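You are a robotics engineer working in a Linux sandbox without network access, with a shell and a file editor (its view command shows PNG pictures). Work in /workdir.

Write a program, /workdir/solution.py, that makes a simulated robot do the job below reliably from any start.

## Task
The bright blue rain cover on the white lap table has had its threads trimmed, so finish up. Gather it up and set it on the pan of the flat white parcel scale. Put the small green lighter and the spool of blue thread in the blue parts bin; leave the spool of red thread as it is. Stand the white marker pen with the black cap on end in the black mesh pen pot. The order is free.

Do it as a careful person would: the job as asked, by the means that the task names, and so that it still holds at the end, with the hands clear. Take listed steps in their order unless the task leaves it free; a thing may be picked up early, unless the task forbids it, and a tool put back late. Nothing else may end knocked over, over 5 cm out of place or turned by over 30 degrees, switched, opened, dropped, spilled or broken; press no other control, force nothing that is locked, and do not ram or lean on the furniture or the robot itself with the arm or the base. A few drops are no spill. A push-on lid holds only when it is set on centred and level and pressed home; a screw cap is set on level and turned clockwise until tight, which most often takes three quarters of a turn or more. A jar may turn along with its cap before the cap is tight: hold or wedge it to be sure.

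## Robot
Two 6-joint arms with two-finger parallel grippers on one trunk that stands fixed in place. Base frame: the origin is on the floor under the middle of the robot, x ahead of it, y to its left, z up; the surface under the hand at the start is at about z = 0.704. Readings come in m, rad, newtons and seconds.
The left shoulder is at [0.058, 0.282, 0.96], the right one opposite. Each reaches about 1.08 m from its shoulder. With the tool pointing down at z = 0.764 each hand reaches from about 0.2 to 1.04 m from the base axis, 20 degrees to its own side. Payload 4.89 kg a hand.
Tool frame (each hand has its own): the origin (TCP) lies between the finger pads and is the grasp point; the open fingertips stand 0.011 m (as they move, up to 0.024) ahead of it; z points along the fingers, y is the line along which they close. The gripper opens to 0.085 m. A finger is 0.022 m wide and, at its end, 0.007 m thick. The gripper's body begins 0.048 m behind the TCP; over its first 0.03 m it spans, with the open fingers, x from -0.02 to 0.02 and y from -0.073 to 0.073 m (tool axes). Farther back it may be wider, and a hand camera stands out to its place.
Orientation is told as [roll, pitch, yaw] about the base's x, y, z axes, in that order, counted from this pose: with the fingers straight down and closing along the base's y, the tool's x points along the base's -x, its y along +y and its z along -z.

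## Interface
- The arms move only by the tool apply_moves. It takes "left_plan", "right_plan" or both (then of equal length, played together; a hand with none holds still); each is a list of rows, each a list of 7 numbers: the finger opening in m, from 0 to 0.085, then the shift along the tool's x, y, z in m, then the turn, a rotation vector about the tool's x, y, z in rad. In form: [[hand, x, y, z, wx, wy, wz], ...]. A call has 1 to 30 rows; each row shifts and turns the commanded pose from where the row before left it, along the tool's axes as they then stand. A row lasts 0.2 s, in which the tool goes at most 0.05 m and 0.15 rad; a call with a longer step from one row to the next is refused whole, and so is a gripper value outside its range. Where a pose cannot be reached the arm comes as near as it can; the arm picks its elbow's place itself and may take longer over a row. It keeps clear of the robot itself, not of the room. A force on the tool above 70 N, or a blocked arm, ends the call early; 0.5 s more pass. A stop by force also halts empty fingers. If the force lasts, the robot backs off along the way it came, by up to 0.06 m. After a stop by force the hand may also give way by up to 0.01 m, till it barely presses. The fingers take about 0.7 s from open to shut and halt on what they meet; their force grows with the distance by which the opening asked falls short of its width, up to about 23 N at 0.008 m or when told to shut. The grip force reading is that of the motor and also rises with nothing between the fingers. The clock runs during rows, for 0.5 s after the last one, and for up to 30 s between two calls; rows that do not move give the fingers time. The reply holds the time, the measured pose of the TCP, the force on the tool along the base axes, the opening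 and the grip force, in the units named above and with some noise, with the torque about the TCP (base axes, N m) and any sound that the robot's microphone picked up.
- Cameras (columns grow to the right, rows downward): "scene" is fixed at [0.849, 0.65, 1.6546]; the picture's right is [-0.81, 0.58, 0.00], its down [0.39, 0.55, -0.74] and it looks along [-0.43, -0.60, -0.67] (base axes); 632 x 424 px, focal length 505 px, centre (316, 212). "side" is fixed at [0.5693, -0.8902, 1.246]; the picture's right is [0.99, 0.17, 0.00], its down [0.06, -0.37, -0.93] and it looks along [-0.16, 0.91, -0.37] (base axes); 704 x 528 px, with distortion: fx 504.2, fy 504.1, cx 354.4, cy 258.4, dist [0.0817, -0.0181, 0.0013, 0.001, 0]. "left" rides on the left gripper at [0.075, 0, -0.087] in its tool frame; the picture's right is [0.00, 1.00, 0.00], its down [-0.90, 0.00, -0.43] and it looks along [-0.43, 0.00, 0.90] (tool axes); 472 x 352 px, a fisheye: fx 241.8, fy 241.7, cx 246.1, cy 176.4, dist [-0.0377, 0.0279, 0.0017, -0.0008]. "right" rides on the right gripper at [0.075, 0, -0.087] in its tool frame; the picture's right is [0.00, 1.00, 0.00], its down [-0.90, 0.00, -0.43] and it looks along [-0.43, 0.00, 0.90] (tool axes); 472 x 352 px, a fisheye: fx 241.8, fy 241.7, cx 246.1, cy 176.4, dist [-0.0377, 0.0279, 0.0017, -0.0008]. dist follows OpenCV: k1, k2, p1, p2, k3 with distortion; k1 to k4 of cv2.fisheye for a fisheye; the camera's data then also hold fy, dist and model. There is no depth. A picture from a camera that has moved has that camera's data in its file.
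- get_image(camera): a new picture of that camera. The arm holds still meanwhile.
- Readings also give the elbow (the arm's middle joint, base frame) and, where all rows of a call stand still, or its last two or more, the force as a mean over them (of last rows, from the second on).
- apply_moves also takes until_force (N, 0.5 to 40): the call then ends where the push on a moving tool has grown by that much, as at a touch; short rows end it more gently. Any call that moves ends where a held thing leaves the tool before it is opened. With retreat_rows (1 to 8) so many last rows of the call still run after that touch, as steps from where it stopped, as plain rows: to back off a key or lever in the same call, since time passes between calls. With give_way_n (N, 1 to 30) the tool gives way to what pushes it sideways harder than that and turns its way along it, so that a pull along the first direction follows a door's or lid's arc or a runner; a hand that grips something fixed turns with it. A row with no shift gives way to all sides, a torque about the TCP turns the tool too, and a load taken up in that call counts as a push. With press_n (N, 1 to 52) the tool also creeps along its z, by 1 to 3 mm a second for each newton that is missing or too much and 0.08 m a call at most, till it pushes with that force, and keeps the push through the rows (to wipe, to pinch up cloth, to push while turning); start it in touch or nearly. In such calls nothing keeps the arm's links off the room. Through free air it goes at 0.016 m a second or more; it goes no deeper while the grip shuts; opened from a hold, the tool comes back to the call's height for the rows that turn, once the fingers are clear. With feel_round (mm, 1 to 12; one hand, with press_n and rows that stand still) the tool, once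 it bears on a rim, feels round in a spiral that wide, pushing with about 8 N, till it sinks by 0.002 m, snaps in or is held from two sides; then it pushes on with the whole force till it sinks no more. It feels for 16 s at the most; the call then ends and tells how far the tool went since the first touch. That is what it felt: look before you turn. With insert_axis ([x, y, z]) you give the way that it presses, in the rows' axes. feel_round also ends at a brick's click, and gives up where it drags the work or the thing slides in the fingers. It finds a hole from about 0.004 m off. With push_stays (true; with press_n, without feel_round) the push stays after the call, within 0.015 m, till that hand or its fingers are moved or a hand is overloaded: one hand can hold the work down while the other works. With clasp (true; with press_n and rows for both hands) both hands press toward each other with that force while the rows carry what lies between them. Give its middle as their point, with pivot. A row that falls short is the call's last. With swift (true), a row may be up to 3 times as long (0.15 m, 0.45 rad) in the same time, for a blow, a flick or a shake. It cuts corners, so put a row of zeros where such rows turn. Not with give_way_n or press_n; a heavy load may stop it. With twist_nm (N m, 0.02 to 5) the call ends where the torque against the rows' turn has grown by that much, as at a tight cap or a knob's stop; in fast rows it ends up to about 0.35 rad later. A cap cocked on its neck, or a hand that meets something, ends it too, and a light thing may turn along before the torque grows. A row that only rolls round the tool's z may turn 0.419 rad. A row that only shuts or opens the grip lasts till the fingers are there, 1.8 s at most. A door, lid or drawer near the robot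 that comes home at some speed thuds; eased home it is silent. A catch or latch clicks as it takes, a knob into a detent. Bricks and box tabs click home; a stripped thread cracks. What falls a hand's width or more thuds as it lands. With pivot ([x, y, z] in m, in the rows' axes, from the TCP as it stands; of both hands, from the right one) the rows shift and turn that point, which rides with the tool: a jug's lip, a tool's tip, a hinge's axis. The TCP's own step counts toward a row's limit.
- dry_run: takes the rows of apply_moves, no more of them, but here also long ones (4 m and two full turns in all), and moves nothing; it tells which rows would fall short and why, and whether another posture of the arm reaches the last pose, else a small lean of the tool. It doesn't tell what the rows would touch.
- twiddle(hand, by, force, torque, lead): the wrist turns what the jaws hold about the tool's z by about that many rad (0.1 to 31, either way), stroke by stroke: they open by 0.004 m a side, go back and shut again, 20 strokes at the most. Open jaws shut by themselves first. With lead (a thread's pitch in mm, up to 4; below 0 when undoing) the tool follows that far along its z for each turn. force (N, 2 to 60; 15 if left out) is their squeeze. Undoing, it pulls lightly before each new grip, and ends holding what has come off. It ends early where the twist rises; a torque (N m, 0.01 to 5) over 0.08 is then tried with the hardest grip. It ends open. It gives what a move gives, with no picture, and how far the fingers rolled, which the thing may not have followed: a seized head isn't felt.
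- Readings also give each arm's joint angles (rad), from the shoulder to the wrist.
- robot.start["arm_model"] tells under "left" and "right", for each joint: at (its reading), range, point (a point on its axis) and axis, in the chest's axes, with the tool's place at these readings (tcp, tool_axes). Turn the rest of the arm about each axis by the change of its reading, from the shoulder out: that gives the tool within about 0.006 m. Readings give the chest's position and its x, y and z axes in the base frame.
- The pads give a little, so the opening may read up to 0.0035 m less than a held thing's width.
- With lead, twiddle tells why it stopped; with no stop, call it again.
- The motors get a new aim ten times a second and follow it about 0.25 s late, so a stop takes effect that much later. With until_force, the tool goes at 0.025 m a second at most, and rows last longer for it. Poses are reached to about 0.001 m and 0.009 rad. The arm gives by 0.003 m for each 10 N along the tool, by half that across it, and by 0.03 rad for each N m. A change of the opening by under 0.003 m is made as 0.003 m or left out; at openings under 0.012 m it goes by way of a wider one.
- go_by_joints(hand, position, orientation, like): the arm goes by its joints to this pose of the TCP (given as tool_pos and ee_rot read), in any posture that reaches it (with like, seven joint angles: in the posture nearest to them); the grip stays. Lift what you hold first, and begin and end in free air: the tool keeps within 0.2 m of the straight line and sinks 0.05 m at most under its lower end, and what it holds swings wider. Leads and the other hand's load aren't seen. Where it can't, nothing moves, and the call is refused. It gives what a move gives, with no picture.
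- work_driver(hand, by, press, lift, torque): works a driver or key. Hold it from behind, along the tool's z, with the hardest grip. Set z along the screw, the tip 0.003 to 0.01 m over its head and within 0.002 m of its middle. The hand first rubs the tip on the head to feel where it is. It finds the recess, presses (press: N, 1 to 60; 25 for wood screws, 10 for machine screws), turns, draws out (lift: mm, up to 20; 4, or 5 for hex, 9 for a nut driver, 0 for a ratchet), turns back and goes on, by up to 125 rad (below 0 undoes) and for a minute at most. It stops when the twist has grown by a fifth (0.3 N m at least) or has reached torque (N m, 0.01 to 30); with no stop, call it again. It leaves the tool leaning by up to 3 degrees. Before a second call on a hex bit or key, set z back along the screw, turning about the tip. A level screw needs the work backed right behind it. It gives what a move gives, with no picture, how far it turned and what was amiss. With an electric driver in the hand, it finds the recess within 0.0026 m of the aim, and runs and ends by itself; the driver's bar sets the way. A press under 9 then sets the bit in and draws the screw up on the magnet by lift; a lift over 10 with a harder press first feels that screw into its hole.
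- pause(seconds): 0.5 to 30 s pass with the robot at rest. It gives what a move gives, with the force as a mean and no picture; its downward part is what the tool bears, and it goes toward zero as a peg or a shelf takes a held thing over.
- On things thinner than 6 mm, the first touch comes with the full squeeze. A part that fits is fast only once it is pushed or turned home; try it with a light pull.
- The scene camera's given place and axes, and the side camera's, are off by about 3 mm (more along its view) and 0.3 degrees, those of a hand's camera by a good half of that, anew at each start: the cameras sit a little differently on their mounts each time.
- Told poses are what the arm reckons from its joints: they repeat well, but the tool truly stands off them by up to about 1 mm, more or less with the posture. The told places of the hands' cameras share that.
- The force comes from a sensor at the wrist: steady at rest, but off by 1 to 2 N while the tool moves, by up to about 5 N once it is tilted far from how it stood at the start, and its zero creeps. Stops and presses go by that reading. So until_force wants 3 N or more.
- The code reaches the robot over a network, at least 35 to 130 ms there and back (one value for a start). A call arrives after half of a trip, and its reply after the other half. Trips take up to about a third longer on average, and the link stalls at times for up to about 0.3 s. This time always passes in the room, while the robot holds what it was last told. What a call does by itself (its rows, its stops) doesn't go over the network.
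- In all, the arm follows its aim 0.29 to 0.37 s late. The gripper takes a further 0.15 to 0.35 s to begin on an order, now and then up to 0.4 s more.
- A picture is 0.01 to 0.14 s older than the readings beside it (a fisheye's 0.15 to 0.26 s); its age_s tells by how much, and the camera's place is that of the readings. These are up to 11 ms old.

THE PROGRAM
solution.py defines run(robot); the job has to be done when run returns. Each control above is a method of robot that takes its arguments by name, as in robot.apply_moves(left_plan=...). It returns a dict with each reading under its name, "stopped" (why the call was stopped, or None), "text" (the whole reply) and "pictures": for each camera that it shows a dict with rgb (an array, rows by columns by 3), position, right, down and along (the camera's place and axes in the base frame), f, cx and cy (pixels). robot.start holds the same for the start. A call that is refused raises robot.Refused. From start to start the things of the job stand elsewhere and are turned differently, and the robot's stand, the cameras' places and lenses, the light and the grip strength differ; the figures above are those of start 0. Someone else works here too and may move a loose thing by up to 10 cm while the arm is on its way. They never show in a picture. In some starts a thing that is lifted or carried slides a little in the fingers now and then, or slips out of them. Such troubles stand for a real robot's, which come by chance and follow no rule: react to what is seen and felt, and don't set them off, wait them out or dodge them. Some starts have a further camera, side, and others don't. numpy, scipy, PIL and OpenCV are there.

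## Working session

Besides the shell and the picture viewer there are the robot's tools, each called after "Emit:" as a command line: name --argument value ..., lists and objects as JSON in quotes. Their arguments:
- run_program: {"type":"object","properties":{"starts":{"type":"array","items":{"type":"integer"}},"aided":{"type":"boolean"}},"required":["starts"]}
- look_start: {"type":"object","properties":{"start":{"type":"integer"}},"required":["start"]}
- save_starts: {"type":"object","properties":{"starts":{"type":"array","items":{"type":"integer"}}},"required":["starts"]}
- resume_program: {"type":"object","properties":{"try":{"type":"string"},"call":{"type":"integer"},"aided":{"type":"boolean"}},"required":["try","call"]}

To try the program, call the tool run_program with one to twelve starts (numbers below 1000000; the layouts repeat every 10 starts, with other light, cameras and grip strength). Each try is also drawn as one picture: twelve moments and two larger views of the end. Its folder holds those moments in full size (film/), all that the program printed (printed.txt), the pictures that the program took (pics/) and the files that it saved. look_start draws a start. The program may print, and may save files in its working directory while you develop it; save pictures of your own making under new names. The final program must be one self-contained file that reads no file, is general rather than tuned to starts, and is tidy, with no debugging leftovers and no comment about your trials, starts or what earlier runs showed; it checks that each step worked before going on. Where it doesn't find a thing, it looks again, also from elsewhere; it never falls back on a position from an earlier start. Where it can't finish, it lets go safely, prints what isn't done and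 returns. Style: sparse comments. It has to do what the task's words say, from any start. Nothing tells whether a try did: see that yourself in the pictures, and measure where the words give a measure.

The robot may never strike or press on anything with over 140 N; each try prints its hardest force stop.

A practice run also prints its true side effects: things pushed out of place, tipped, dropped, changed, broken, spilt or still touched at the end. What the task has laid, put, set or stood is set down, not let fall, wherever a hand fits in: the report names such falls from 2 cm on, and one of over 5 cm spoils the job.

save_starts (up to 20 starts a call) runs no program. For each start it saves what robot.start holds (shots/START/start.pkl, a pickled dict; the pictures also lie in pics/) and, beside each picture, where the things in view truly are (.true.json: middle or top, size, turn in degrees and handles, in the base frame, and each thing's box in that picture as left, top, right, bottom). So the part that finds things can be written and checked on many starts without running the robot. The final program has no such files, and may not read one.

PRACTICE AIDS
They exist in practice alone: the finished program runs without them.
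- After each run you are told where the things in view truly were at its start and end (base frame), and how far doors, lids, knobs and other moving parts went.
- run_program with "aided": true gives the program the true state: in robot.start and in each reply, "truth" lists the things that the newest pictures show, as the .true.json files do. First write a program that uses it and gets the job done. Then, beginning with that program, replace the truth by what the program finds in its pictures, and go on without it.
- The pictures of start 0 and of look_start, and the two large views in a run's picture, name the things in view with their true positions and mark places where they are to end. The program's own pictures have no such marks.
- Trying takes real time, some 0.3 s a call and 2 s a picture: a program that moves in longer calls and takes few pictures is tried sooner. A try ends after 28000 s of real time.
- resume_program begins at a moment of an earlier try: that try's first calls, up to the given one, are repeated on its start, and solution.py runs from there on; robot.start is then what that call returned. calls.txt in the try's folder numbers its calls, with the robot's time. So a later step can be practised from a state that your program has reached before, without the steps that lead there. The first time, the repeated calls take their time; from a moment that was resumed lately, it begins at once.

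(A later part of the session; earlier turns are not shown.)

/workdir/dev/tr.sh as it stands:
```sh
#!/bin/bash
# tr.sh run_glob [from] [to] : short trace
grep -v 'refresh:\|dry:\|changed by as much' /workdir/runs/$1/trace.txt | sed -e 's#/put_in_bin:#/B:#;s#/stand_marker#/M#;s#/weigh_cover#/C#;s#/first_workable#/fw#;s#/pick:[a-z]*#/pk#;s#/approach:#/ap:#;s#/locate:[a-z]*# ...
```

```bash
cd /workdir; for s in 1 3 5 9; do echo == $s; dev/tr.sh 020_start$s 9 | grep -v 'bin \[' | cut -c1-150; done
```

```text
== 1
[53] t=79.3 /loc lighter [0.305,0.182,0.702] 89d s=0.96
[55] t=85.7 /fw right p=[0.355,0.207,0.729] z=[-0.21,0.13,-0.97] x=[-0.98,-0.1,0.2] cost=17.0
[56] t=85.7 /pk/ap:lighter/fw right p=[0.307,0.185,0.729] z=[-0.15,-0.2,-0.97] x=[0.01,-0.98,0.2] cost=0.0
[59] t=92.7 /pk/ap:lighter lighter [0.302,0.182,0.702] 90d s=0.97
[64] t=101.3 /pk w=0.0248
   [67] TRUE thread lighter: [0.344,0.209,0.865] -> [0.344,0.208,0.744] tilt 1
   [68] TRUE thread lighter: [0.344,0.208,0.744] -> [0.344,0.208,0.706] tilt 0
[70] t=111.3 /let_go [0.3552,0.2069,0.73]
[76] t=125.3 /loc lighter [0.35,0.207,0.702] 5d s=0.96
[78] t=130.9 /fw right p=[0.345,0.252,0.739] z=[-0.01,0.1,-1.0] x=[0.11,-0.99,-0.1] cost=13.7
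   [84] TRUE thread lighter: [0.344,0.209,0.706] -> [0.342,0.248,0.706] tilt 0
   drag force [0.9,-2.2,5.9]
[90] t=163.0 /loc lighter [0.348,0.247,0.702] 5d s=0.96
SETUP lighter gap 0.0148 from 0.0541
SETUP lighter ok
[96] t=172.3 /B:lighter/loc lighter [0.348,0.248,0.702] 5d s=0.96
[98] t=177.9 /B:lighter/pk/draw_clear:lighter/ap:lighter/fw right p=[0.348,0.248,0.738] z=[0.0,0.0,-1.0] x=[-0.0,-1.0,0.0] cost=2.2
[101] t=184.6 /B:lighter/pk/draw_clear:lighter/ap:lighter lighter [0.347,0.248,0.702] 5d s=0.97
   [105] TRUE thread lighter: [0.341,0.248,0.706] -> [0.342,0.207,0.706] tilt 0
[107] t=199.4 /B:lighter/pk/draw_clear:lighter dragged
[111] t=210.1 /B:lighter/pk/loc lighter [0.347,0.206,0.702] 4d s=0.97
[113] t=215.4 /B:lighter/pk/ap:lighter/fw right p=[0.35,0.204,0.729] z=[-0.21,0.13,-0.97] x=[-0.98,-0.09,0.2] cost=16.4
[116] t=222.2 /B:lighter/pk/ap:lighter lighter [0.35,0.209,0.702] 5d s=0.97
[121] t=230.8 /B:lighter/pk w=0.0248
[122] t=230.8 /B:lighter/ap:bin/fw right p=[0.321,0.356,0.743] z=[-0.13,-0.26,-0.96] x=[-0.61,-0.74,0.29] cost=8.3
   [128] TRUE thread lighter: [0.314,0.344,0.87] -> [0.314,0.344,0.725] tilt 13
   [129] TRUE thread lighter: [0.314,0.344,0.725] -> [0.314,0.344,0.715] tilt 11
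   [131] TRUE thread lighter: [0.314,0.344,0.715] -> [0.314,0.345,0.71] tilt 0
[131] t=246.4 /B:lighter/let_go [0.3211,0.3564,0.7393]
[137] t=259.2 /is_in_bin:lighter True
All done.
== 3
[52] t=73.9 /loc lighter [0.294,0.191,0.701] 161d s=0.96
[54] t=80.5 /fw right p=[0.335,0.227,0.729] z=[-0.41,0.06,-0.91] x=[-0.89,-0.23,0.39] cost=22.0
[55] t=80.5 /pk/ap:lighter/fw right p=[0.298,0.186,0.729] z=[-0.23,0.35,-0.91] x=[-0.76,0.52,0.39] cost=0.2
[58] t=87.6 /pk/ap:lighter lighter [0.292,0.189,0.701] 160d s=0.96
[63] t=96.6 /pk w=0.025
   [66] TRUE thread lighter: [0.338,0.231,0.865] -> [0.338,0.231,0.744] tilt 1
   [67] TRUE thread lighter: [0.338,0.231,0.744] -> [0.338,0.23,0.706] tilt 1
[69] t=105.8 /let_go [0.3352,0.2262,0.7304]
[75] t=120.3 /loc lighter [0.331,0.225,0.701] 15d s=0.96
[77] t=125.8 /fw right p=[0.313,0.258,0.739] z=[-0.1,0.17,-0.98] x=[-0.48,0.86,0.2] cost=7.1
   [83] TRUE thread lighter: [0.338,0.231,0.706] -> [0.317,0.268,0.706] tilt 0
   drag force [0.9,-1.5,4.9]
[89] t=159.8 /loc lighter [0.312,0.262,0.701] 14d s=0.96
SETUP lighter gap 0.0034 from 0.0451
SETUP lighter ok
[95] t=171.0 /B:lighter/loc lighter [0.311,0.263,0.701] 14d s=0.96
[97] t=177.2 /B:lighter/pk/draw_clear:lighter/ap:lighter/fw right p=[0.314,0.259,0.739] z=[-0.1,0.17,-0.98] x=[-0.49,0.85,0.2] cost=7.1
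[103] t=190.7 /B:lighter/pk/draw_clear:lighter/ap:lighter/loc lighter [0.308,0.263,0.701] 14d s=0.96
[104] t=190.7 /B:lighter/pk/draw_clear:lighter/ap:lighter/fw right p=[0.31,0.259,0.739] z=[-0.1,0.17,-0.98] x=[-0.49,0.85,0.2] cost=8.9
[107] t=198.2 /B:lighter/pk/draw_clear:lighter/ap:lighter lighter [0.308,0.263,0.701] 14d s=0.96
   [111] TRUE thread lighter: [0.317,0.268,0.706] -> [0.321,0.265,0.706] tilt 0
[113] t=213.5 /B:lighter/pk/draw_clear:lighter dragged
[117] t=225.3 /B:lighter/pk/loc lighter [0.316,0.26,0.701] 13d s=0.96
Retreating: there is no room for the hand
[127] t=238.7 /is_in_bin:lighter False
[133] t=245.7 /B:lighter/loc lighter [0.316,0.264,0.701] 13d s=0.95
[135] t=253.3 /B:lighter/pk/draw_clear:lighter/ap:lighter/fw right p=[0.317,0.262,0.738] z=[-0.05,0.09,-1.0] x=[-0.5,0.86,0.1] cost=6.5
[141] t=266.8 /B:lighter/pk/draw_clear:lighter/ap:lighter/loc lighter [0.312,0.261,0.701] 13d s=0.96
[142] t=266.8 /B:lighter/pk/draw_clear:lighter/ap:lighter/fw right p=[0.313,0.259,0.738] z=[-0.05,0.09,-1.0] x=[-0.5,0.86,0.1] cost=5.9
[145] t=274.2 /B:lighter/pk/draw_clear:lighter/ap:lighter lighter [0.312,0.261,0.701] 13d s=0.96
   [149] TRUE thread lighter: [0.321,0.265,0.706] -> [0.325,0.261,0.706] tilt 0
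[151] t=289.3 /B:lighter/pk/draw_clear:lighter dragged
[155] t=302.3 /B:lighter/pk/loc lighter [0.321,0.26,0.701] 13d s=0.95
[157] t=309.6 /B:lighter/pk/ap:lighter/fw right p=[0.346,0.262,0.729] z=[-0.38,0.17,-0.91] x=[-0.92,0.04,0.39] cost=37.8
[161] t=317.6 /B:lighter/pk/ap:lighter lighter [0.318,0.26,0.701] 13d s=0.96
   [162] t=319.0 stop: stopped in row 2 (right hand): the force on the tool passed its limit at 70 [0.3435,0.2617,0.7924] [0.6,0.2,0.3] 0.0503
Retreating: the right hand was stopped: stopped in row 2 (right hand): the force on the tool passed its limit at 70 N (the readings are from after the
[173] t=336.9 /is_in_bin:lighter False
[179] t=346.7 /B:lighter/loc lighter [0.32,0.256,0.701] 13d s=0.96
[181] t=352.6 /B:lighter/pk/ap:lighter/fw right p=[0.345,0.258,0.729] z=[-0.38,0.17,-0.91] x=[-0.92,0.04,0.39] cost=35.4
[184] t=359.7 /B:lighter/pk/ap:lighter lighter [0.318,0.26,0.701] 13d s=0.97
   [185] t=361.1 stop: stopped in row 2 (right hand): the force on the tool passed its limit at 70 [0.3447,0.2613,0.7901] [0.9,-1.1,2.1] 0.0503
Retreating: the right hand was stopped: stopped in row 2 (right hand): the force on the tool passed its limit at 70 N (the readings are from after the
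[196] t=379.0 /is_in_bin:lighter False
Not done: lighter
== 5
[52] t=72.0 /loc lighter [0.554,0.279,0.703] 72d s=0.96
[53] t=72.0 /fw left p=[0.938,0.314,0.726] z=[0.01,0.2,-0.98] x=[0.03,0.98,0.2] cost=22.7
[54] t=72.0 /pk/ap:lighter/fw left p=[0.548,0.258,0.726] z=[0.0,0.2,-0.98] x=[0.02,0.98,0.2] cost=0.0
[57] t=78.1 /pk/ap:lighter lighter [0.557,0.28,0.703] 72d s=0.96
   [61] TRUE thread lighter: [0.556,0.273,0.706] -> [0.551,0.275,0.706] tilt 1
[62] t=87.2 /pk w=0.024
   [67] TRUE thread lighter: [0.938,0.329,0.865] -> [0.938,0.33,0.744] tilt 1
   [68] TRUE thread lighter: [0.938,0.33,0.744] -> [0.939,0.33,0.706] tilt 1
[70] t=100.5 /let_go [0.9383,0.3143,0.7275]
[75] t=109.1 /loc lighter [0.935,0.335,0.703] 88d s=0.96
[76] t=109.1 /fw left p=[0.907,0.347,0.74] z=[-0.09,0.04,-1.0] x=[-0.92,0.38,0.1] cost=4.4
   [83] TRUE thread lighter: [0.939,0.33,0.706] -> [0.909,0.342,0.706] tilt 0
   drag force [1.6,-1.8,5.2]
[88] t=133.6 /loc lighter [0.907,0.347,0.703] 88d s=0.96
SETUP lighter gap 0.0057 from 0.0356
SETUP lighter ok
[94] t=139.7 /B:lighter/loc None
[94] t=139.7 /B:lighter/loc None
[97] t=142.6 /B:lighter/loc lighter [0.907,0.345,0.703] 87d s=0.96
[98] t=142.6 /B:lighter/pk/draw_clear:lighter/ap:lighter/fw left p=[0.909,0.344,0.74] z=[-0.09,0.05,-1.0] x=[-0.86,0.5,0.1] cost=5.4
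[101] t=149.3 /B:lighter/pk/draw_clear:lighter/ap:lighter lighter [0.909,0.347,0.703] 84d s=0.74
   [103] TRUE thread lighter: [0.909,0.342,0.706] -> [0.952,0.369,0.706] tilt 0
   [104] TRUE thread lighter: [0.952,0.369,0.706] -> [0.979,0.385,0.706] tilt 0
[106] t=159.9 /B:lighter/pk/draw_clear:lighter dragged
[109] t=164.4 /B:lighter/pk/loc lighter [0.977,0.388,0.703] 87d s=0.96
[110] t=164.4 /B:lighter/pk/ap:lighter/fw left p=[0.973,0.362,0.731] z=[0.17,0.38,-0.91] x=[0.02,0.92,0.39] cost=18.4
[113] t=172.8 /B:lighter/pk/ap:lighter lighter [0.977,0.392,0.703] 88d s=0.96
[118] t=181.9 /B:lighter/pk w=0.0248
[119] t=181.9 /B:lighter/ap:bin/fw left p=[0.821,0.425,0.748] z=[-0.05,0.29,-0.96] x=[-0.37,0.88,0.29] cost=9.2
   [125] TRUE thread lighter: [0.817,0.441,0.871] -> [0.817,0.443,0.731] tilt 8
   [126] TRUE thread lighter: [0.817,0.443,0.731] -> [0.817,0.443,0.715] tilt 6
   [128] TRUE thread lighter: [0.817,0.443,0.716] -> [0.818,0.443,0.71] tilt 0
[128] t=198.0 /B:lighter/let_go [0.8218,0.427,0.7417]
[132] t=203.7 /is_in_bin:lighter True
All done.
== 9
[52] t=67.4 /loc lighter [0.655,0.273,0.699] 104d s=0.97
[53] t=67.4 /fw left p=[0.686,0.254,0.726] z=[-0.02,0.41,-0.91] x=[-0.4,0.83,0.39] cost=21.4
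[54] t=67.4 /pk/ap:lighter/fw left p=[0.652,0.267,0.726] z=[0.17,0.38,-0.91] x=[0.03,0.92,0.39] cost=0.2
[57] t=74.0 /pk/ap:lighter lighter [0.653,0.274,0.699] 104d s=0.96
[62] t=82.6 /pk w=0.0247
   [65] TRUE thread lighter: [0.683,0.27,0.862] -> [0.683,0.271,0.743] tilt 0
   [66] TRUE thread lighter: [0.683,0.271,0.743] -> [0.683,0.27,0.706] tilt 0
[68] t=90.7 /let_go [0.6863,0.2542,0.7296]
[73] t=97.4 /loc lighter [0.687,0.262,0.699] 114d s=0.96
[74] t=97.4 /fw left p=[0.713,0.285,0.736] z=[0.08,0.07,-1.0] x=[0.75,0.65,0.1] cost=6.1
   [80] TRUE thread lighter: [0.683,0.27,0.706] -> [0.71,0.294,0.706] tilt 0
   drag force [-2.1,-1.5,5.6]
[85] t=124.9 /loc lighter [0.714,0.285,0.699] 114d s=0.96
SETUP lighter gap 0.0099 from 0.0403
SETUP lighter ok
[91] t=130.3 /B:lighter/loc lighter [0.715,0.285,0.699] 113d s=0.97
[92] t=130.3 /B:lighter/pk/ap:lighter/fw left p=[0.721,0.26,0.726] z=[0.1,0.4,-0.91] x=[-0.13,0.91,0.39] cost=38.4
[96] t=136.8 /B:lighter/pk/ap:lighter lighter [0.711,0.286,0.699] 114d s=0.95
   [100] TRUE parts bin: [0.799,0.347,0.763] -> [0.813,0.356,0.763] tilt 0
   [100] TRUE thread lighter: [0.71,0.294,0.706] -> [0.715,0.299,0.706] tilt 1
   [101] INHAND thread lighter [0.014 0.    0.03 ] -> [ 0.026 -0.002  0.036] lighter/pk
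[101] t=145.4 /B:lighter/pk w=0.0247
[102] t=145.4 /B:lighter/ap:bin/fw left p=[0.811,0.32,0.749] z=[0.01,-0.15,-0.99] x=[-0.08,-0.99,0.15] cost=9.1
[112] t=161.6 /B:lighter/ap:bin/fw left p=[0.826,0.335,0.74] z=[0.03,-0.29,-0.96] x=[-0.14,-0.95,0.29] cost=8.9
   [116] TRUE thread lighter: [0.824,0.299,0.862] -> [0.825,0.301,0.72] tilt 11
   [117] TRUE thread lighter: [0.825,0.301,0.72] -> [0.825,0.301,0.716] tilt 9
   [119] TRUE thread lighter: [0.825,0.301,0.716] -> [0.824,0.302,0.71] tilt 0
[119] t=176.6 /B:lighter/let_go [0.8264,0.3366,0.7429]
[123] t=182.0 /is_in_bin:lighter True
All done.
```

```bash
cd /workdir; ls; wc -l src/*.py; cat build.sh; cat src/0_head.py
```

```text
__pycache__
build.sh
dev
pics
runs
shots
solution.py
src
start0
   86 src/0_head.py
  458 src/1_see.py
   99 src/2_room.py
  177 src/3_arm.py
  649 src/4_job.py
 1469 total
#!/bin/bash
# ./build.sh [dev [extra files]] : src/*.py -> solution.py
cd /workdir; cat src/[0-9]*.py > solution.py
if [ "$1" = dev ]; then shift; cat dev/hook.py "$@" >> solution.py; fi
python3 -m py_compile solution.py && wc -l solution.py
"""Tidy the bench: lighter and blue spool into the bin, marker into the pot, cover onto the scale."""
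from dataclasses import dataclass
from functools import lru_cache, partial
from itertools import combinations, product

import cv2
import numpy as np
from scipy import ndimage, optimize
from scipy.spatial import ConvexHull
from scipy.spatial.transform import Rotation

HANDS = ("left", "right")
SIDE = {"left": 1, "right": -1}
UP = np.array([0.0, 0.0, 1.0])
TOOL_DOWN = np.diag([-1.0, 1.0, -1.0])
CAMERA = np.array([0.075, 0.0, -0.087])
OPEN = 0.085
SURFACE = 0.704
TRUNK = 0.27
FOREARM_END = 8
NOTHING = np.zeros((0, 4))
AREA = ((0.15, 1.2), (-0.85, 0.85))

# Sizes of the things, in metres.
BIN_HALF, BIN_HIGH, BIN_LIP, BIN_FLOOR = (0.116, 0.0725), 0.124, 0.065, 0.007
POT_RADIUS, POT_HIGH, POT_FLOOR = 0.039, 0.098, 0.007
PEN_HALF, PEN_RADIUS = 0.0675, 0.009
SPOOL_RADIUS, SPOOL_HIGH = 0.014, 0.043
SCALE_HALF, SCALE_HIGH, PAN_HALF, PAN_SHIFT = (0.11, 0.085), 0.018, 0.072, 0.018


class Trouble(Exception):
    """A step did not work."""


class NoRoom(Trouble):
    """The hand does not fit in."""


def heading(yaw):
    return np.stack([np.cos(yaw), np.sin(yaw), np.zeros_like(yaw, dtype=float)], -1)


def bearing(v):
    return np.arctan2(v[..., 1], v[..., 0])


def unit(v):
    return v / (np.linalg.norm(v, axis=-1, keepdims=True) + 1e-9)


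def wrap(angle):
    return (angle + np.pi) % (2 * np.pi) - np.pi


def turn(rotvec):
    return Rotation.from_rotvec(rotvec).as_matrix()


def ramp(value, low, high):
    return np.clip((value - low) / (high - low), 0, 1)


def apart(a, b):
    return float(np.hypot(a[0] - b[0], a[1] - b[1]))


def at_height(point, z):
    return np.array([point[0], point[1], z])


@dataclass
class Thing:
    """Where a thing is: the middle of its foot and the heading of its long axis."""
    kind: str
    foot: np.ndarray
    yaw: float = 0.0
    score: float = 0.0

    def world(self, local):
        return self.foot + np.asarray(local) @ turn(UP * self.yaw).T

    def local(self, points):
        return (np.asarray(points) - self.foot) @ turn(UP * self.yaw)
```

```bash
cd /workdir; cat src/4_job.py
```

```text
# ---------------------------------------------------------------- the job

# Where each hand takes pictures of the bench, as (x, y to its own side, z, lean); it rests at the last.
SURVEY = [(0.3, 0.14, 1.2, 0), (0.27, 0.16, 1.33, 0.2), (0.28, 0.38, 1.33, 0.2), (0.32, 0.36, 1.24, 0),
          (0.3, 0.6, 1.33, 0.25), (0.42, 0.55, 1.24, 0), (0.48, 0.58, 1.34, -0.2), (0.45, 0.33, 1.32, -0.15),
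          (0.52, 0.33, 1.2, 0), (0.42, 0.14, 1.36, 0), (0.55, 0.13, 1.26, 0.1), (0.64, 0.18, 1.34, 0.35),
          (0.72, 0.25, 1.27, 0.25), (0.62, 0.38, 1.36, 0.3), (0.6, 0.52, 1.32, 0.15)]
BODIES = {
    "lighter": [(x, y, 0.006, 0.006) for x in np.linspace(-0.04, 0.04, 5) for y in (-0.006, 0.006)],
    "spool": [(0, 0, z, SPOOL_RADIUS) for z in (0.014, 0.029)],
    "lying spool": [(x, 0, SPOOL_RADIUS, SPOOL_RADIUS) for x in (-0.008, 0.008)],
    "marker": [(x, 0, PEN_RADIUS, PEN_RADIUS) for x in np.linspace(-1, 1, 9) * (PEN_HALF - PEN_RADIUS)],
}
HANGING_COVER = np.array([(0, 0, -0.07, 0.08), (0, 0, -0.13, 0.07)])
ALL_ROUND = np.radians(np.arange(0, 360, 15))
# Ways to take a thing: turns and skews of the hand, and its greatest shift, pitch and roll.
GRASPS = {
    "lighter": (ALL_ROUND[::12], (-0.3, 0, 0.3), 0.02, 0.4, 0.15),
    "spool": (ALL_ROUND, (0,), 0.005, 0.6, 0.3),
    "lying spool": (ALL_ROUND[::6], (-0.3, 0, 0.3), 0.007, 0.6, 0.3),
}
HOVER, OVER_BIN, OVER_POT, DRAG = 0.09, 0.15, 0.125, 0.045
READY, WIDE, AJAR, RELEASE, TWIRL = 0.05, 0.066, 0.045, 0.016, 2.5


def options(*ranges):
    return np.array(list(product(*ranges)), float).T


def gape(thing, axes):
    """How far the fingers open to go round a thing."""
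    return np.where((thing.kind == "lying spool") & (np.abs(axes[..., 1] @ heading(thing.yaw)) > 0.7), WIDE, READY)


def lookout(arm, x, y, z, lean):
    return np.array([x, y * SIDE[arm.name], z]), attitude(0.0, lean)


class Job:
    def __init__(self, robot):
        self.robot = robot
        self.arms = [Arm(robot, name) for name in HANDS]
        self.room, self.views, self.guesses, self.setbacks, self.weighings = None, [], {}, 0, 0
        self.taken, self.taken_from, self.cover, self.in_bin = None, None, None, {}

    # ------------------------------------------------------------ getting about

    def cost(self, arm, position, axes, opening, ignore=(), load=None, margin=0.02):
        """How awkward and how near to things poses are; from 100 on they are of no use."""
        slack = arm.posture(position, axes)[0]
        points, radii = arm.balls(position, axes, opening, load)
        near, tall = self.room.thing_gap(points, radii, ignore), self.room.clutter_gap(points, radii)
        low = (points[..., 2] - radii - self.room.floor)[..., radii > 0.015].min(-1)
        front = (points[..., 0] - radii)[..., FOREARM_END:].min(-1)
        return (100 * (slack < 0.12) + 10 * ramp(slack, 0.3, 0.1) + ramp(slack, 0.8, 0.3) + 6 * ramp(front, 0.18, 0.1)
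                + 100 * (np.minimum(near, low) < 0.001) + 20 * ramp(np.minimum(near, low), margin, 0) ** 2
                + 30 * ramp(tall, 0.03 + margin, -0.02) ** 2)

    def descent_cost(self, arm, position, axes, opening, height, ignore=(), load=None):
        return np.max([self.cost(arm, position + z * UP, axes, opening, ignore, load)
                       for z in np.linspace(0, height, int(height / 0.02) + 2)], 0)

    def route(self, arm, start, goal):
        """The poses to go through: straight if that is clear, else over the top."""
        routes = [[goal]]
        for z in np.arange(min(start[0][2], goal[0][2]) + 0.04, 1.34, 0.04):
            over = [(arm.within_reach(at_height(p, z), axes), axes) for p, axes in (start, goal) if z > p[2]]
            routes.append(over + [goal])

        def price(route):
            total, worst = 0.0, 0.0
            for a, b in zip([start] + route, route):
                length = np.linalg.norm(b[0] - a[0]) + 0.1 * Rotation.from_matrix(a[1].T @ b[1]).magnitude()
                positions, axes = arm.between(a, b, np.linspace(0, 1, 11 + int(length / 0.015)))
                tips = positions[:, None] + np.vstack([(0, 0, 0.03, 0), arm.load])[:, :3] @ np.swapaxes(axes, 1, 2)
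                scraping = 100 * ramp(tips[..., 2].min(1) - self.room.floor, 0.04, 0.01)
                costs = self.cost(arm, positions, axes, arm.opening, margin=0.04) + scraping
                total += 0.1 + length * (1 + costs.mean())
                worst = max(worst, costs.max())
            return total + 0.2 * worst

        return sorted(routes, key=price)

    def travel(self, arm, position, axes):
        self.make_way_for(arm)
        routes = self.route(arm, arm.pose, (position, axes))
        for route in routes[:6]:
            if arm.can_follow(route, arm.order):
                for pose in route:
                    arm.move(*pose)
                return
        raise Trouble(f"the {arm.name} hand finds no way")

    def parking(self, arm):
        return lookout(arm, *SURVEY[-1])

    def make_way_for(self, arm):
        for other in self.arms:
            if other is not arm:
                self.park(other)

    def park(self, arm):
        if np.linalg.norm(arm.pose[0] - self.parking(arm)[0]) > 0.02:
            for pose in self.route(arm, arm.pose, self.parking(arm))[0]:
                arm.move(*pose)

    def nearest_arm(self, point):
        return min(self.arms, key=lambda arm: apart(point, arm.base)
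                   - 0.1 * (np.linalg.norm(arm.pose[0] - self.parking(arm)[0]) > 0.02))

    # ------------------------------------------------------------ looking

    def move_both(self, goals):
        count = max(len(arm.eased_rows(goal)) for arm, goal in zip(self.arms, goals))
        rows = [arm.eased_rows(goal, at_least=count) for arm, goal in zip(self.arms, goals)]
        for i in range(0, count, 30):
            reply = self.robot.apply_moves(left_plan=rows[0][i:i + 30].tolist(), right_plan=rows[1][i:i + 30].tolist())
            for arm in self.arms:
                arm.reply = reply
            if reply["stopped"]:
                raise Trouble(reply["stopped"])

    def survey(self):
        """Pictures of the whole bench from high up, and from them the likely places of all things."""
        for arm in self.arms:
            arm.order = OPEN
            if self.room:
                self.park(arm)
        self.move_both([(at_height(arm.pose[0], max(arm.pose[0][2], 1.15)), arm.pose[1]) for arm in self.arms])
        self.views = []
        for stop in SURVEY:
            self.move_both([lookout(arm, *stop) for arm in self.arms])
            self.views += [arm.picture() for arm in self.arms]
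        self.room = self.room or Room(self.views)
        for name in FINDERS:
            self.guesses[name] = find(name, self.past_bin(name, self.views), AREA, self.room.floor, 0.12)
            if self.guesses[name] and name not in self.room.things:
                self.note(name, self.guesses[name][0])

    def fixed_views(self):
        return [View(self.robot.get_image(camera=name)["pictures"][name])
                for name in self.robot.start["pictures"] if name not in HANDS]

    def look(self, arm, target, distance, swing, lean, others=()):
        """A picture of a point from a free place, past any load, and from another direction than the other views."""
        turned, leaning, aside = options(np.radians(np.arange(-140, 141, 20)), lean + np.arange(-0.3, 0.7, 0.1),
                                         (-0.35, 0.35) if len(arm.load) else (0,))
        axes = attitude(arm.facing(target) + turned, leaning)
        sight = np.einsum("nij,nj->ni", axes, [-0.24, 0, 0.97] + np.outer(aside, [0, 1, 0]))
        position = target - distance * sight - axes @ CAMERA
        cost = (self.cost(arm, position, axes, arm.order, margin=0.04) + np.abs(turned - swing)
                + 4 * np.abs(leaning - lean) + 6 * ramp(lean - leaning, 0.1, 0.3))
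        if "bin" in self.room.things:
            about = target - 0.02 * UP + 0.03 * heading(np.arange(6.0))[:, None]
            cost += 10 * through_bin(self.room.things["bin"], position + axes @ CAMERA, about)[0].mean(0)
        for view in others:
            cost += 6 * ramp(np.linalg.norm(sight - unit(target - view.eye), axis=1), 0.35, 0.15)
        if len(arm.load):
            cost += 8 * ramp(self.room.overhang(position + axes @ arm.load[:, :3].mean(0)), -0.08, 0.08)
        for i in np.argsort(cost)[:5]:
            try:
                self.travel(arm, position[i], axes[i])
                return arm.picture()
            except Trouble:
                if len(arm.load) and not self.holds(arm):
                    raise
        raise Trouble(f"the {arm.name} hand finds no place to look from")

    def note(self, name, thing):
        self.room.things[name] = thing
        if name == "bin":
            for content, (local, yaw, kind) in self.in_bin.items():
                self.room.things[content] = Thing(kind, thing.world(local), thing.yaw + yaw)

    def past_bin(self, name, views):
        """The bin is as blue as the thread, so the spool is looked for past it."""
        box = self.room.things.get("bin")
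        return [PastBin(view, box) for view in views] if box and name == "spool" else views

    def spot(self, name, views, near, slack=0.0):
        """Finds a thing again in new pictures, near a place."""
        views, area = self.past_bin(name, views), around(near, 0.3 if name in ("bin", "scale") else 0.19)
        found = find(name, views, area, self.room.floor, slack)
        if not found:
            return None
        scale = self.room.things.get("scale")
        if scale and name in BODIES and (np.abs(scale.local(found[0].foot)[:2]) < SCALE_HALF).all():
            found = find(name, views, area, self.room.floor + SCALE_HIGH, slack) or found
        self.note(name, found[0])
        return found[0]

    def locate(self, name, arm=None):
        """Looks closely at a thing where it was last seen, then from elsewhere, then everywhere."""
        for again in (False, True):
            if again:
                if any(len(a.load) or len(a.hanging) for a in self.arms):
                    break
                self.survey()
            known = [self.room.things[name]] if name in self.room.things else []
            places = known + [g for g in self.guesses.get(name, []) if all(apart(g.foot, k.foot) > 0.1 for k in known)]
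            for place in places[:2]:
                views, looker = [], arm or self.nearest_arm(place.foot)
                distance = 0.4 if name in ("bin", "scale") else 0.3
                for more, swing in zip((0, 0.08, 0.08), np.roll((0, 1.0, -1.0), self.setbacks)):
                    views.append(self.look(looker, place.foot + 0.03 * UP, distance + more, swing,
                                           0.0 if name in ("bin", "scale", "pot") else 0.25, views))
                    thing = (self.spot(name, views[-1:], place.foot)
                             or self.spot(name, views, place.foot, 0.1 * (len(views) > 2)))
                    if thing:
                        self.refresh(views[-1], thing.foot, name)
                        return thing
        raise Trouble(f"the {name} was not found")

    def refresh(self, view, place, but):
        """Brings the neighbours of a place up to date, as any of them may have been moved."""
        for name, thing in list(self.room.things.items()):
            if name != but and name not in self.in_bin and thing.kind in ("bin", "pot", "spool", "lighter", "marker"):
                corners = thing.world([(x, y, 0.05) for x in (-0.08, 0.08) for y in (-0.08, 0.08)])
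                if apart(thing.foot, place) < 0.3 and np.isfinite(view.read("light", corners)).all():
                    self.spot(name, [view], thing.foot, -0.1)

    def may_be_in(self, name, holder, radius):
        """Whether a thing was last seen or lost near a holder."""
        things = self.room.things
        last = [things[name]] if name in things else self.guesses[name][:1]
        return holder in things and all(apart(thing.foot, things[holder].foot) < radius for thing in last)

    # ------------------------------------------------------------ taking and leaving

    def holds(self, arm):
        if len(arm.hanging):
            view = arm.picture()
            beyond = arm.pose[0] + grid([(0, 0.04), (-0.04, 0.04)], 0.05, 0.005).reshape(-1, 3) @ arm.pose[1].T
            return arm.opening > 0.0006 and np.nan_to_num(view.read("vivid", beyond)).mean() > 0.15
        return len(arm.load) > 0 and arm.opening > 0.008

    def approach(self, name, plan, height):
        """Brings a hand over the pose that plan(thing) gives, till a last look shows the thing where it was."""
        steady = False
        for _ in range(4):
            thing = self.room.things[name]
            arm, position, axes = plan(thing)
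            self.travel(arm, position + height * UP, axes)
            seen = refit(self.past_bin(name, [arm.picture()]), thing)
            if (seen.score > FINDERS[name][1] and apart(seen.foot, thing.foot) < 0.01
                    and abs(wrap(seen.yaw - thing.yaw)) < 0.08):
                return arm, position, axes, seen
            if steady:
                return arm, position, axes, thing
            steady = apart(self.locate(name, arm).foot, thing.foot) < 0.008
        raise Trouble(f"the {name} does not stay where it was seen")

    def plan_drag(self, name, way, thing):
        """Shut fingertips on a thing's top, with the hand leaning the way it is to go."""
        yaw, lean, out = options(bearing(way) + ALL_ROUND, np.arange(0, 0.61, 0.1), (0, 0.002, 0.004))
        axes, top = attitude(yaw, lean, bearing(-way)), max(z + radius for *_, z, radius in BODIES[thing.kind])
        position = (thing.foot + np.outer(out, way) + np.outer(top + tcp_height(axes, 0.0), UP)
                    - tip(0.0) * axes[..., 2] * [1, 1, 0])
        choices = []
        for arm in self.arms:
            cost = self.descent_cost(arm, position, axes, 0.0, OVER_BIN, [name]) + 20 * lean + 1000 * out
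            choices += [(cost[i], arm, position[i], axes[i]) for i in range(len(cost))]
        return self.first_workable(choices, 0.0, lambda p, a: [(p + OVER_BIN * UP, a), (p, a), (p + DRAG * way, a)])

    def draw_clear(self, name):
        """Drags a thing that lies too close to another one into the open."""
        thing, ways = self.room.things[name], heading(ALL_ROUND)
        body = np.array(BODIES[thing.kind])
        path = thing.world(body[:, :3]) + ways[:, None, None] * np.array([DRAG / 2, DRAG])[:, None, None]
        room = self.room.thing_gap(path, body[:, 3], [name]).sum(1)
        way = ways[np.argmax(room - np.maximum(self.room.overhang(thing.foot + DRAG * ways), 0) / 2)]
        arm, position, axes, seen = self.approach(name, partial(self.plan_drag, name, way), OVER_BIN)
        position = position + seen.foot - self.room.things[name].foot
        arm.fingers(0.0)
        arm.move(position + 0.03 * UP, axes)
< truncated lines 276-365 >
...    gapes = gape(thing, axes)
        position = thing.foot + along[:, None] * heading(yaw - skew) + np.outer(tcp_height(axes, gapes), UP)
        position -= 0.015 * axes[..., 2] * [1, 1, 0]
        liking = (5 * np.abs(pitch + 0.25) + 20 * np.abs(roll) + 15 * np.abs(skew) + np.abs(along) / shift
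                  + 2 * (gapes > READY))
        choices, box = [], self.room.things["bin"]
        for arm, opening in product(self.arms, set(gapes)):
            p, a, cost = (values[gapes == opening] for values in (position, axes, liking))
            cost += self.descent_cost(arm, p, a, opening, HOVER, [name]) + 3 * apart(box.foot, arm.base)
            cost += 0.3 * np.abs(wrap(bearing(-a[..., 0]) - arm.facing(p)))
            cost += self.bin_places(arm, np.array([(0, 0, 0.012, 0.012)]), opening - 0.022, -UP)[2].min()
            choices += [(cost[i], arm, p[i], a[i]) for i in range(len(cost))]
        return self.first_workable(choices, READY, lambda p, a: [(p + HOVER * UP, a), (p, a)])

    def bin_places(self, arm, load, width, upright):
        """Poses that put a load on the bin's floor, about as it stood, with most room for the hand, and their costs."""
        box = self.room.things["bin"]
        x, y, yaw, lean, toward = options(np.arange(-0.06, 0.061, 0.02), np.arange(-0.02, 0.021, 0.01),
                                          box.yaw + ALL_ROUND, np.arange(-0.45, 0.46, 0.15),
                                          arm.facing(box.foot) + np.array([0, np.pi / 2]))
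        axes = attitude(yaw, lean, toward)
        balls = load[:, :3] @ np.swapaxes(axes, 1, 2)
        height = np.maximum((load[:, 3] - balls[..., 2]).max(1), tcp_height(axes, width))
        position = box.world(np.column_stack([x, y, BIN_FLOOR + height])) - balls.mean(1) * [1, 1, 0]
        liking = (10 * np.arccos(np.clip((axes @ upright)[:, 2], -1, 1)) + 0.3 * np.abs(wrap(yaw - arm.facing(position)))
                  + 20 * np.abs(np.abs(x) - 0.04) + 20 * np.abs(y) + 200 * (height + balls[..., 2].mean(1)))
        best = np.argsort(self.cost(arm, position, axes, width + RELEASE, load=load) + liking)[:200]
        position, axes = position[best], axes[best]
        cost = self.descent_cost(arm, position, axes, width + RELEASE, OVER_BIN, load=load)
        return position, axes, cost + liking[best]

    def put_in_bin(self, name):
        def plan(_):
            places = self.bin_places(arm, arm.load, arm.opening, self.taken_from[1][2])
            return self.first_workable([(cost, arm, p, a) for p, a, cost in zip(*places)], arm.order,
                                       lambda p, a: [(p + OVER_BIN * UP, a), (p, a)])

        self.locate("bin")
        foot = self.locate(name).foot
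        if (np.abs(self.room.things["bin"].local(foot)[:2]) < BIN_HALF).all():
            return
        arm, kind = self.pick(name, partial(self.plan_grasp, name))
        for _ in range(3):
            _, position, axes, _ = self.approach("bin", plan, OVER_BIN)
            if not self.holds(arm):
                raise Trouble(f"the {name} slipped out")
            arm.feel(position - 0.02 * UP, axes)
            if arm.pose[0][2] < position[2] + 0.015:
                break
            arm.move(position + OVER_BIN * UP, axes)
            self.locate("bin", arm)
        else:
            raise Trouble("the hand does not get into the bin")
        box = self.room.things["bin"]
        centre = arm.pose[0] + arm.pose[1] @ arm.load[:, :3].mean(0)
        self.in_bin[name] = box.local(at_height(centre, box.foot[2] + BIN_FLOOR)), bearing(axes[:, 0]) - box.yaw, kind
        self.note("bin", box)
        self.let_go(arm, arm.opening + RELEASE)
        arm.move(position + OVER_BIN * UP, axes)

    def is_in_bin(self, name):
        if not self.may_be_in(name, "bin", 0.25):
            return False
        box = self.room.things["bin"]
        arm = self.nearest_arm(box.foot)
        for swing in (0, 1.2, -1.2):
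            view = self.look(arm, box.foot + 0.03 * UP, 0.38, swing, -0.1)
            box = self.spot("bin", [view], box.foot) or self.locate("bin")
            if lies_in_bin(name, view, box):
                self.in_bin.setdefault(name, (np.array([0.0, 0.0, BIN_FLOOR]), 0.0, name))
                return True
        self.in_bin.pop(name, None)
        return False

    # ------------------------------------------------------------ marker

    def pot_places(self, arm, load):
        """Poses that stand a held marker on the pot's bottom, and their costs."""
        pot = self.room.things["pot"]
        low, high = sorted((load[0, :3], load[-1, :3]), key=np.linalg.norm, reverse=True)
        along = unit(high - low)
        yaw, askew = options(ALL_ROUND, (0, 0.15))
        pitch = np.arctan2(-along[0], -along[2])
        axes = attitude(yaw, pitch - np.sign(pitch) * askew)
        standing = axes @ along
        position = pot.foot + (POT_FLOOR + PEN_RADIUS) * UP - axes @ low - 0.05 * standing * [1, 1, 0]
        cost = self.descent_cost(arm, position, axes, 0.035, OVER_POT, ["marker", "pot"], NOTHING)
        return position, axes, cost + 10 * askew + 0.5 * np.abs(wrap(yaw - arm.facing(position)))

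    def plan_marker(self, pen):
        """A slanting grasp near one end, so that less than a quarter turn stands the marker up."""
        end, slant, skew = options((0, np.pi), (-0.8, -0.65, -0.5, -0.35, -0.2, 0.2, 0.35, 0.5, 0.65), (0, -0.3, 0.3))
        axes = attitude(pen.yaw + end + np.pi * (slant > 0) + skew, slant)
        position = (pen.foot + 0.045 * heading(pen.yaw + end) - 0.013 * axes[..., 2] * [1, 1, 0]
                    + np.outer(tcp_height(axes, READY), UP))
        liking = 1.5 * (end > 0) + 4 * np.abs(np.abs(slant) - 0.6) + 25 * np.abs(skew)
        choices, body = [], np.array(BODIES["marker"])
        for arm in self.arms:
            cost = self.descent_cost(arm, position, axes, READY, HOVER, ["marker"])
            cost += liking + 3 * apart(pen.foot, arm.base)
            for i in np.flatnonzero(cost < 100):
                load = np.column_stack([(pen.world(body[:, :3]) - position[i] - 0.003 * UP) @ axes[i], body[:, 3]])
                places = sorted(zip(*self.pot_places(arm, load)), key=lambda place: place[2])[:3]
                choices += [(cost[i] + more, arm, position[i], axes[i], q, b) for q, b, more in places]
        return self.first_workable(choices, READY, lambda p, a, q, b: [
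            (p + HOVER * UP, a), (p, a), (p + 0.22 * UP, a), (q + OVER_POT * UP, b), (q, b)])[:3]

    def stand_marker(self):
        self.locate("pot")
        self.locate("marker")
        arm, _ = self.pick("marker", self.plan_marker)
        for _ in range(3):
            pot = self.locate("pot", arm)
            choices = [(cost, arm, p, a) for p, a, cost in zip(*self.pot_places(arm, arm.load))]
            _, position, axes = self.first_workable(choices, arm.order, lambda p, a: [(p + OVER_POT * UP, a), (p, a)])
            self.travel(arm, position + OVER_POT * UP, axes)
            if not self.holds(arm):
                raise Trouble("the marker slipped out")
            if not arm.feel(position - 0.018 * UP, axes, 3.0):
                raise Trouble("the marker does not meet the bottom of the pot")
            if arm.pose[0][2] < position[2] + 0.04:
                break
            arm.move(position + OVER_POT * UP, axes)
        else:
            raise Trouble("the marker does not get into the pot")
        self.let_go(arm, arm.opening + 0.02)
        self.room.things["marker"] = Thing("standing marker", pot.foot)
        arm.move(arm.pose[0] + 0.09 * UP)

    def marker_stands(self):
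        if not self.may_be_in("marker", "pot", 0.1):
            return False
        pot = self.room.things["pot"]
        arm, views = self.nearest_arm(pot.foot), []
        for swing in (-0.7, 0.7, 0):
            views.append(self.look(arm, pot.foot + 0.05 * UP, 0.3, swing, 0.15, views))
            if len(views) > 1:
                pot = self.spot("pot", views, pot.foot, 0.1) or self.locate("pot")
                if any(stands_in_pot(pair, pot) for pair in combinations(views, 2)):
                    self.room.things["marker"] = Thing("standing marker", pot.foot)
                    return True
        return False

    # ------------------------------------------------------------ cover

    def find_cover(self, views):
        """The cover's patch: on the lap table at first, later at any height near its last place."""
        if self.cover is None:
            patches = cover_patches(views, AREA, self.room.shelf + 0.012)
            patches = [p for p in patches if (np.linalg.norm(self.room.table - p.mean(0), axis=1) < 0.2).sum() > 100]
        else:
            heights = np.arange(self.room.floor, self.room.shelf, 0.02) + 0.04 if len(views) > 1 else [self.cover[2]]
            patches = [p for z in heights for p in cover_patches(views, around(self.cover, 0.4), z)
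                       if apart(p.mean(0), self.cover) < 0.3]
        if not patches:
            return None
        patch = max(patches, key=len)
        self.cover = patch.mean(0)
        return patch

    def plan_pinch(self, patch):
        """The fingers close along the cover's length, which folds its ends together."""
        centre, pan = patch.mean(0), self.room.things["scale"].foot
        width = np.linalg.eigh(np.cov(patch[:, :2].T))[1][:, 0]
        yaw, lean = options(np.radians(np.arange(0, 360, 10)), np.arange(-0.8, 0.61, 0.1))
        axes = attitude(yaw, lean)
        position = centre - 0.012 * UP + np.outer(tcp_height(axes, OPEN), UP) - 0.02 * axes[..., 2] * [1, 1, 0]
        choices = []
        for arm in self.arms:
            cost = self.cost(arm, position - 0.07 * axes[..., 2] + 0.02 * UP, axes, OPEN, ["cover", "scale"])
            cost += 100 * (arm.posture(position, axes)[0] < 0.3) + 0.3 * np.abs(wrap(yaw - arm.facing(centre)))
            cost += 5 * np.abs(lean) + 8 * np.sin(yaw - bearing(width)) ** 2 + apart(pan, arm.base)
            choices += [(cost[i], arm, position[i], axes[i]) for i in range(len(cost))]
        return self.first_workable(choices, OPEN, lambda p, a: [(p - 0.15 * a[:, 2], a), (p, a)])

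    def pinch_cover(self):
        """Pinches the cover in its middle, so that it hangs together in a bunch."""
        patch = self.find_cover(self.views) if self.views else None
        for _ in range(4):
            if patch is None:
                self.survey()
                patch = self.find_cover(self.views)
                if patch is None:
                    raise Trouble("the cover was not found")
            arm, position, axes = self.plan_pinch(patch)
            arm.order = OPEN
            self.travel(arm, position - 0.15 * axes[:, 2], axes)
            was, patch = patch.mean(0), self.find_cover([arm.picture()])
            if patch is not None and apart(patch.mean(0), was) < 0.025:
                break
        else:
            raise Trouble("the cover does not stay where it was seen")
        arm.move(position - 0.05 * axes[:, 2], axes)
        arm.feel(at_height(position, max(position[2] - 0.07, self.room.floor)), axes)
        arm.move(arm.pose[0] + (tcp_height(axes, 0.0) - tcp_height(axes, OPEN) - 0.004) * UP)
        arm.fingers(0.0)
        self.taken_from, arm.hanging, self.views = arm.pose, HANGING_COVER, []
        self.room.things.pop("cover", None)
        arm.move(arm.within_reach(arm.pose[0] + 0.23 * UP, axes))
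        if not self.holds(arm):
            raise Trouble("the fingers missed the cover")
        return arm

    def pan(self):
        return self.room.things["scale"].world([PAN_SHIFT, 0, SCALE_HIGH])

    def weigh_cover(self):
        """Lowers the hanging cover on to the pan with a twirl, which draws its folds in."""
        if self.cover is None:
            self.locate("scale")
        arm = self.pinch_cover()
        other = self.arms[arm is self.arms[0]]
        for _ in range(3):
            pan = self.pan()
            yaw = arm.facing(pan)
            self.travel(arm, pan + 0.24 * UP, attitude(yaw - TWIRL / 2))
            self.spot("scale", [other.picture()] + self.fixed_views(), pan)
            if apart(self.pan(), pan) < 0.02:
                break
        if not self.holds(arm):
            raise Trouble("the cover slipped out")
        arm.move(pan + 0.12 * UP)
        arm.move(pan + 0.05 * UP, attitude(yaw + TWIRL / 2))
        self.let_go(arm, AJAR)
        self.room.things["cover"] = Thing("heap", at_height(pan, self.room.floor))
        self.cover, self.weighings = pan, self.weighings + 1
        arm.move(pan + 0.2 * UP)

    def cover_on_pan(self):
        """A heap that hangs over the edge is gathered again; a little overhang passes after that."""
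        if self.cover is None or apart(self.cover, self.pan()) > 0.15:
            return False
        arm = self.nearest_arm(self.pan())
        self.views = []
        for swing in (-0.8, 0.8):
            self.views.append(self.look(arm, self.pan(), 0.38, swing, 0.0, self.views))
        patches = cover_patches(self.views, around(self.pan(), 0.25), self.pan()[2] + 0.025)
        if not patches:
            return False
        patch = max(patches, key=len)
        local = self.room.things["scale"].local(patch) - [PAN_SHIFT, 0, 0]
        over = (np.abs(local[:, :2]) < PAN_HALF).all(1).mean()
        return over > (0.96 if self.weighings < 3 else 0.85)

    # ------------------------------------------------------------ all of it

    def attempt(self, step):
        """Tells whether a step or a check went through; after a trouble the hands retreat."""
        try:
            return step() in (None, True)
        except (Trouble, self.robot.Refused) as trouble:
            print(f"Retreating: {trouble}")
            self.setbacks += 1
        try:
            self.recover()
        except (Trouble, self.robot.Refused) as trouble:
            print(f"Could not retreat: {trouble}")
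        return False

    def work(self):
        steps = {
            "lighter in the bin": (partial(self.put_in_bin, "lighter"), partial(self.is_in_bin, "lighter")),
            "blue spool in the bin": (partial(self.put_in_bin, "spool"), partial(self.is_in_bin, "spool")),
            "marker in the pen pot": (self.stand_marker, self.marker_stands),
            "rain cover on the scale": (self.weigh_cover, self.cover_on_pan),
        }
        left = list(steps)
        if not any(self.attempt(self.survey) for _ in range(3)):
            return left
        for _ in range(3):
            for name in list(left):
                do, check = steps[name]
                for _ in range(3):
                    self.attempt(do)
                    if self.attempt(check):
                        left.remove(name)
                        break
        for arm in self.arms:
            self.attempt(partial(self.park, arm))
        return left


def run(robot):
    left = Job(robot).work()
    print("Not done: " + ", ".join(left) if left else "All done.")
```

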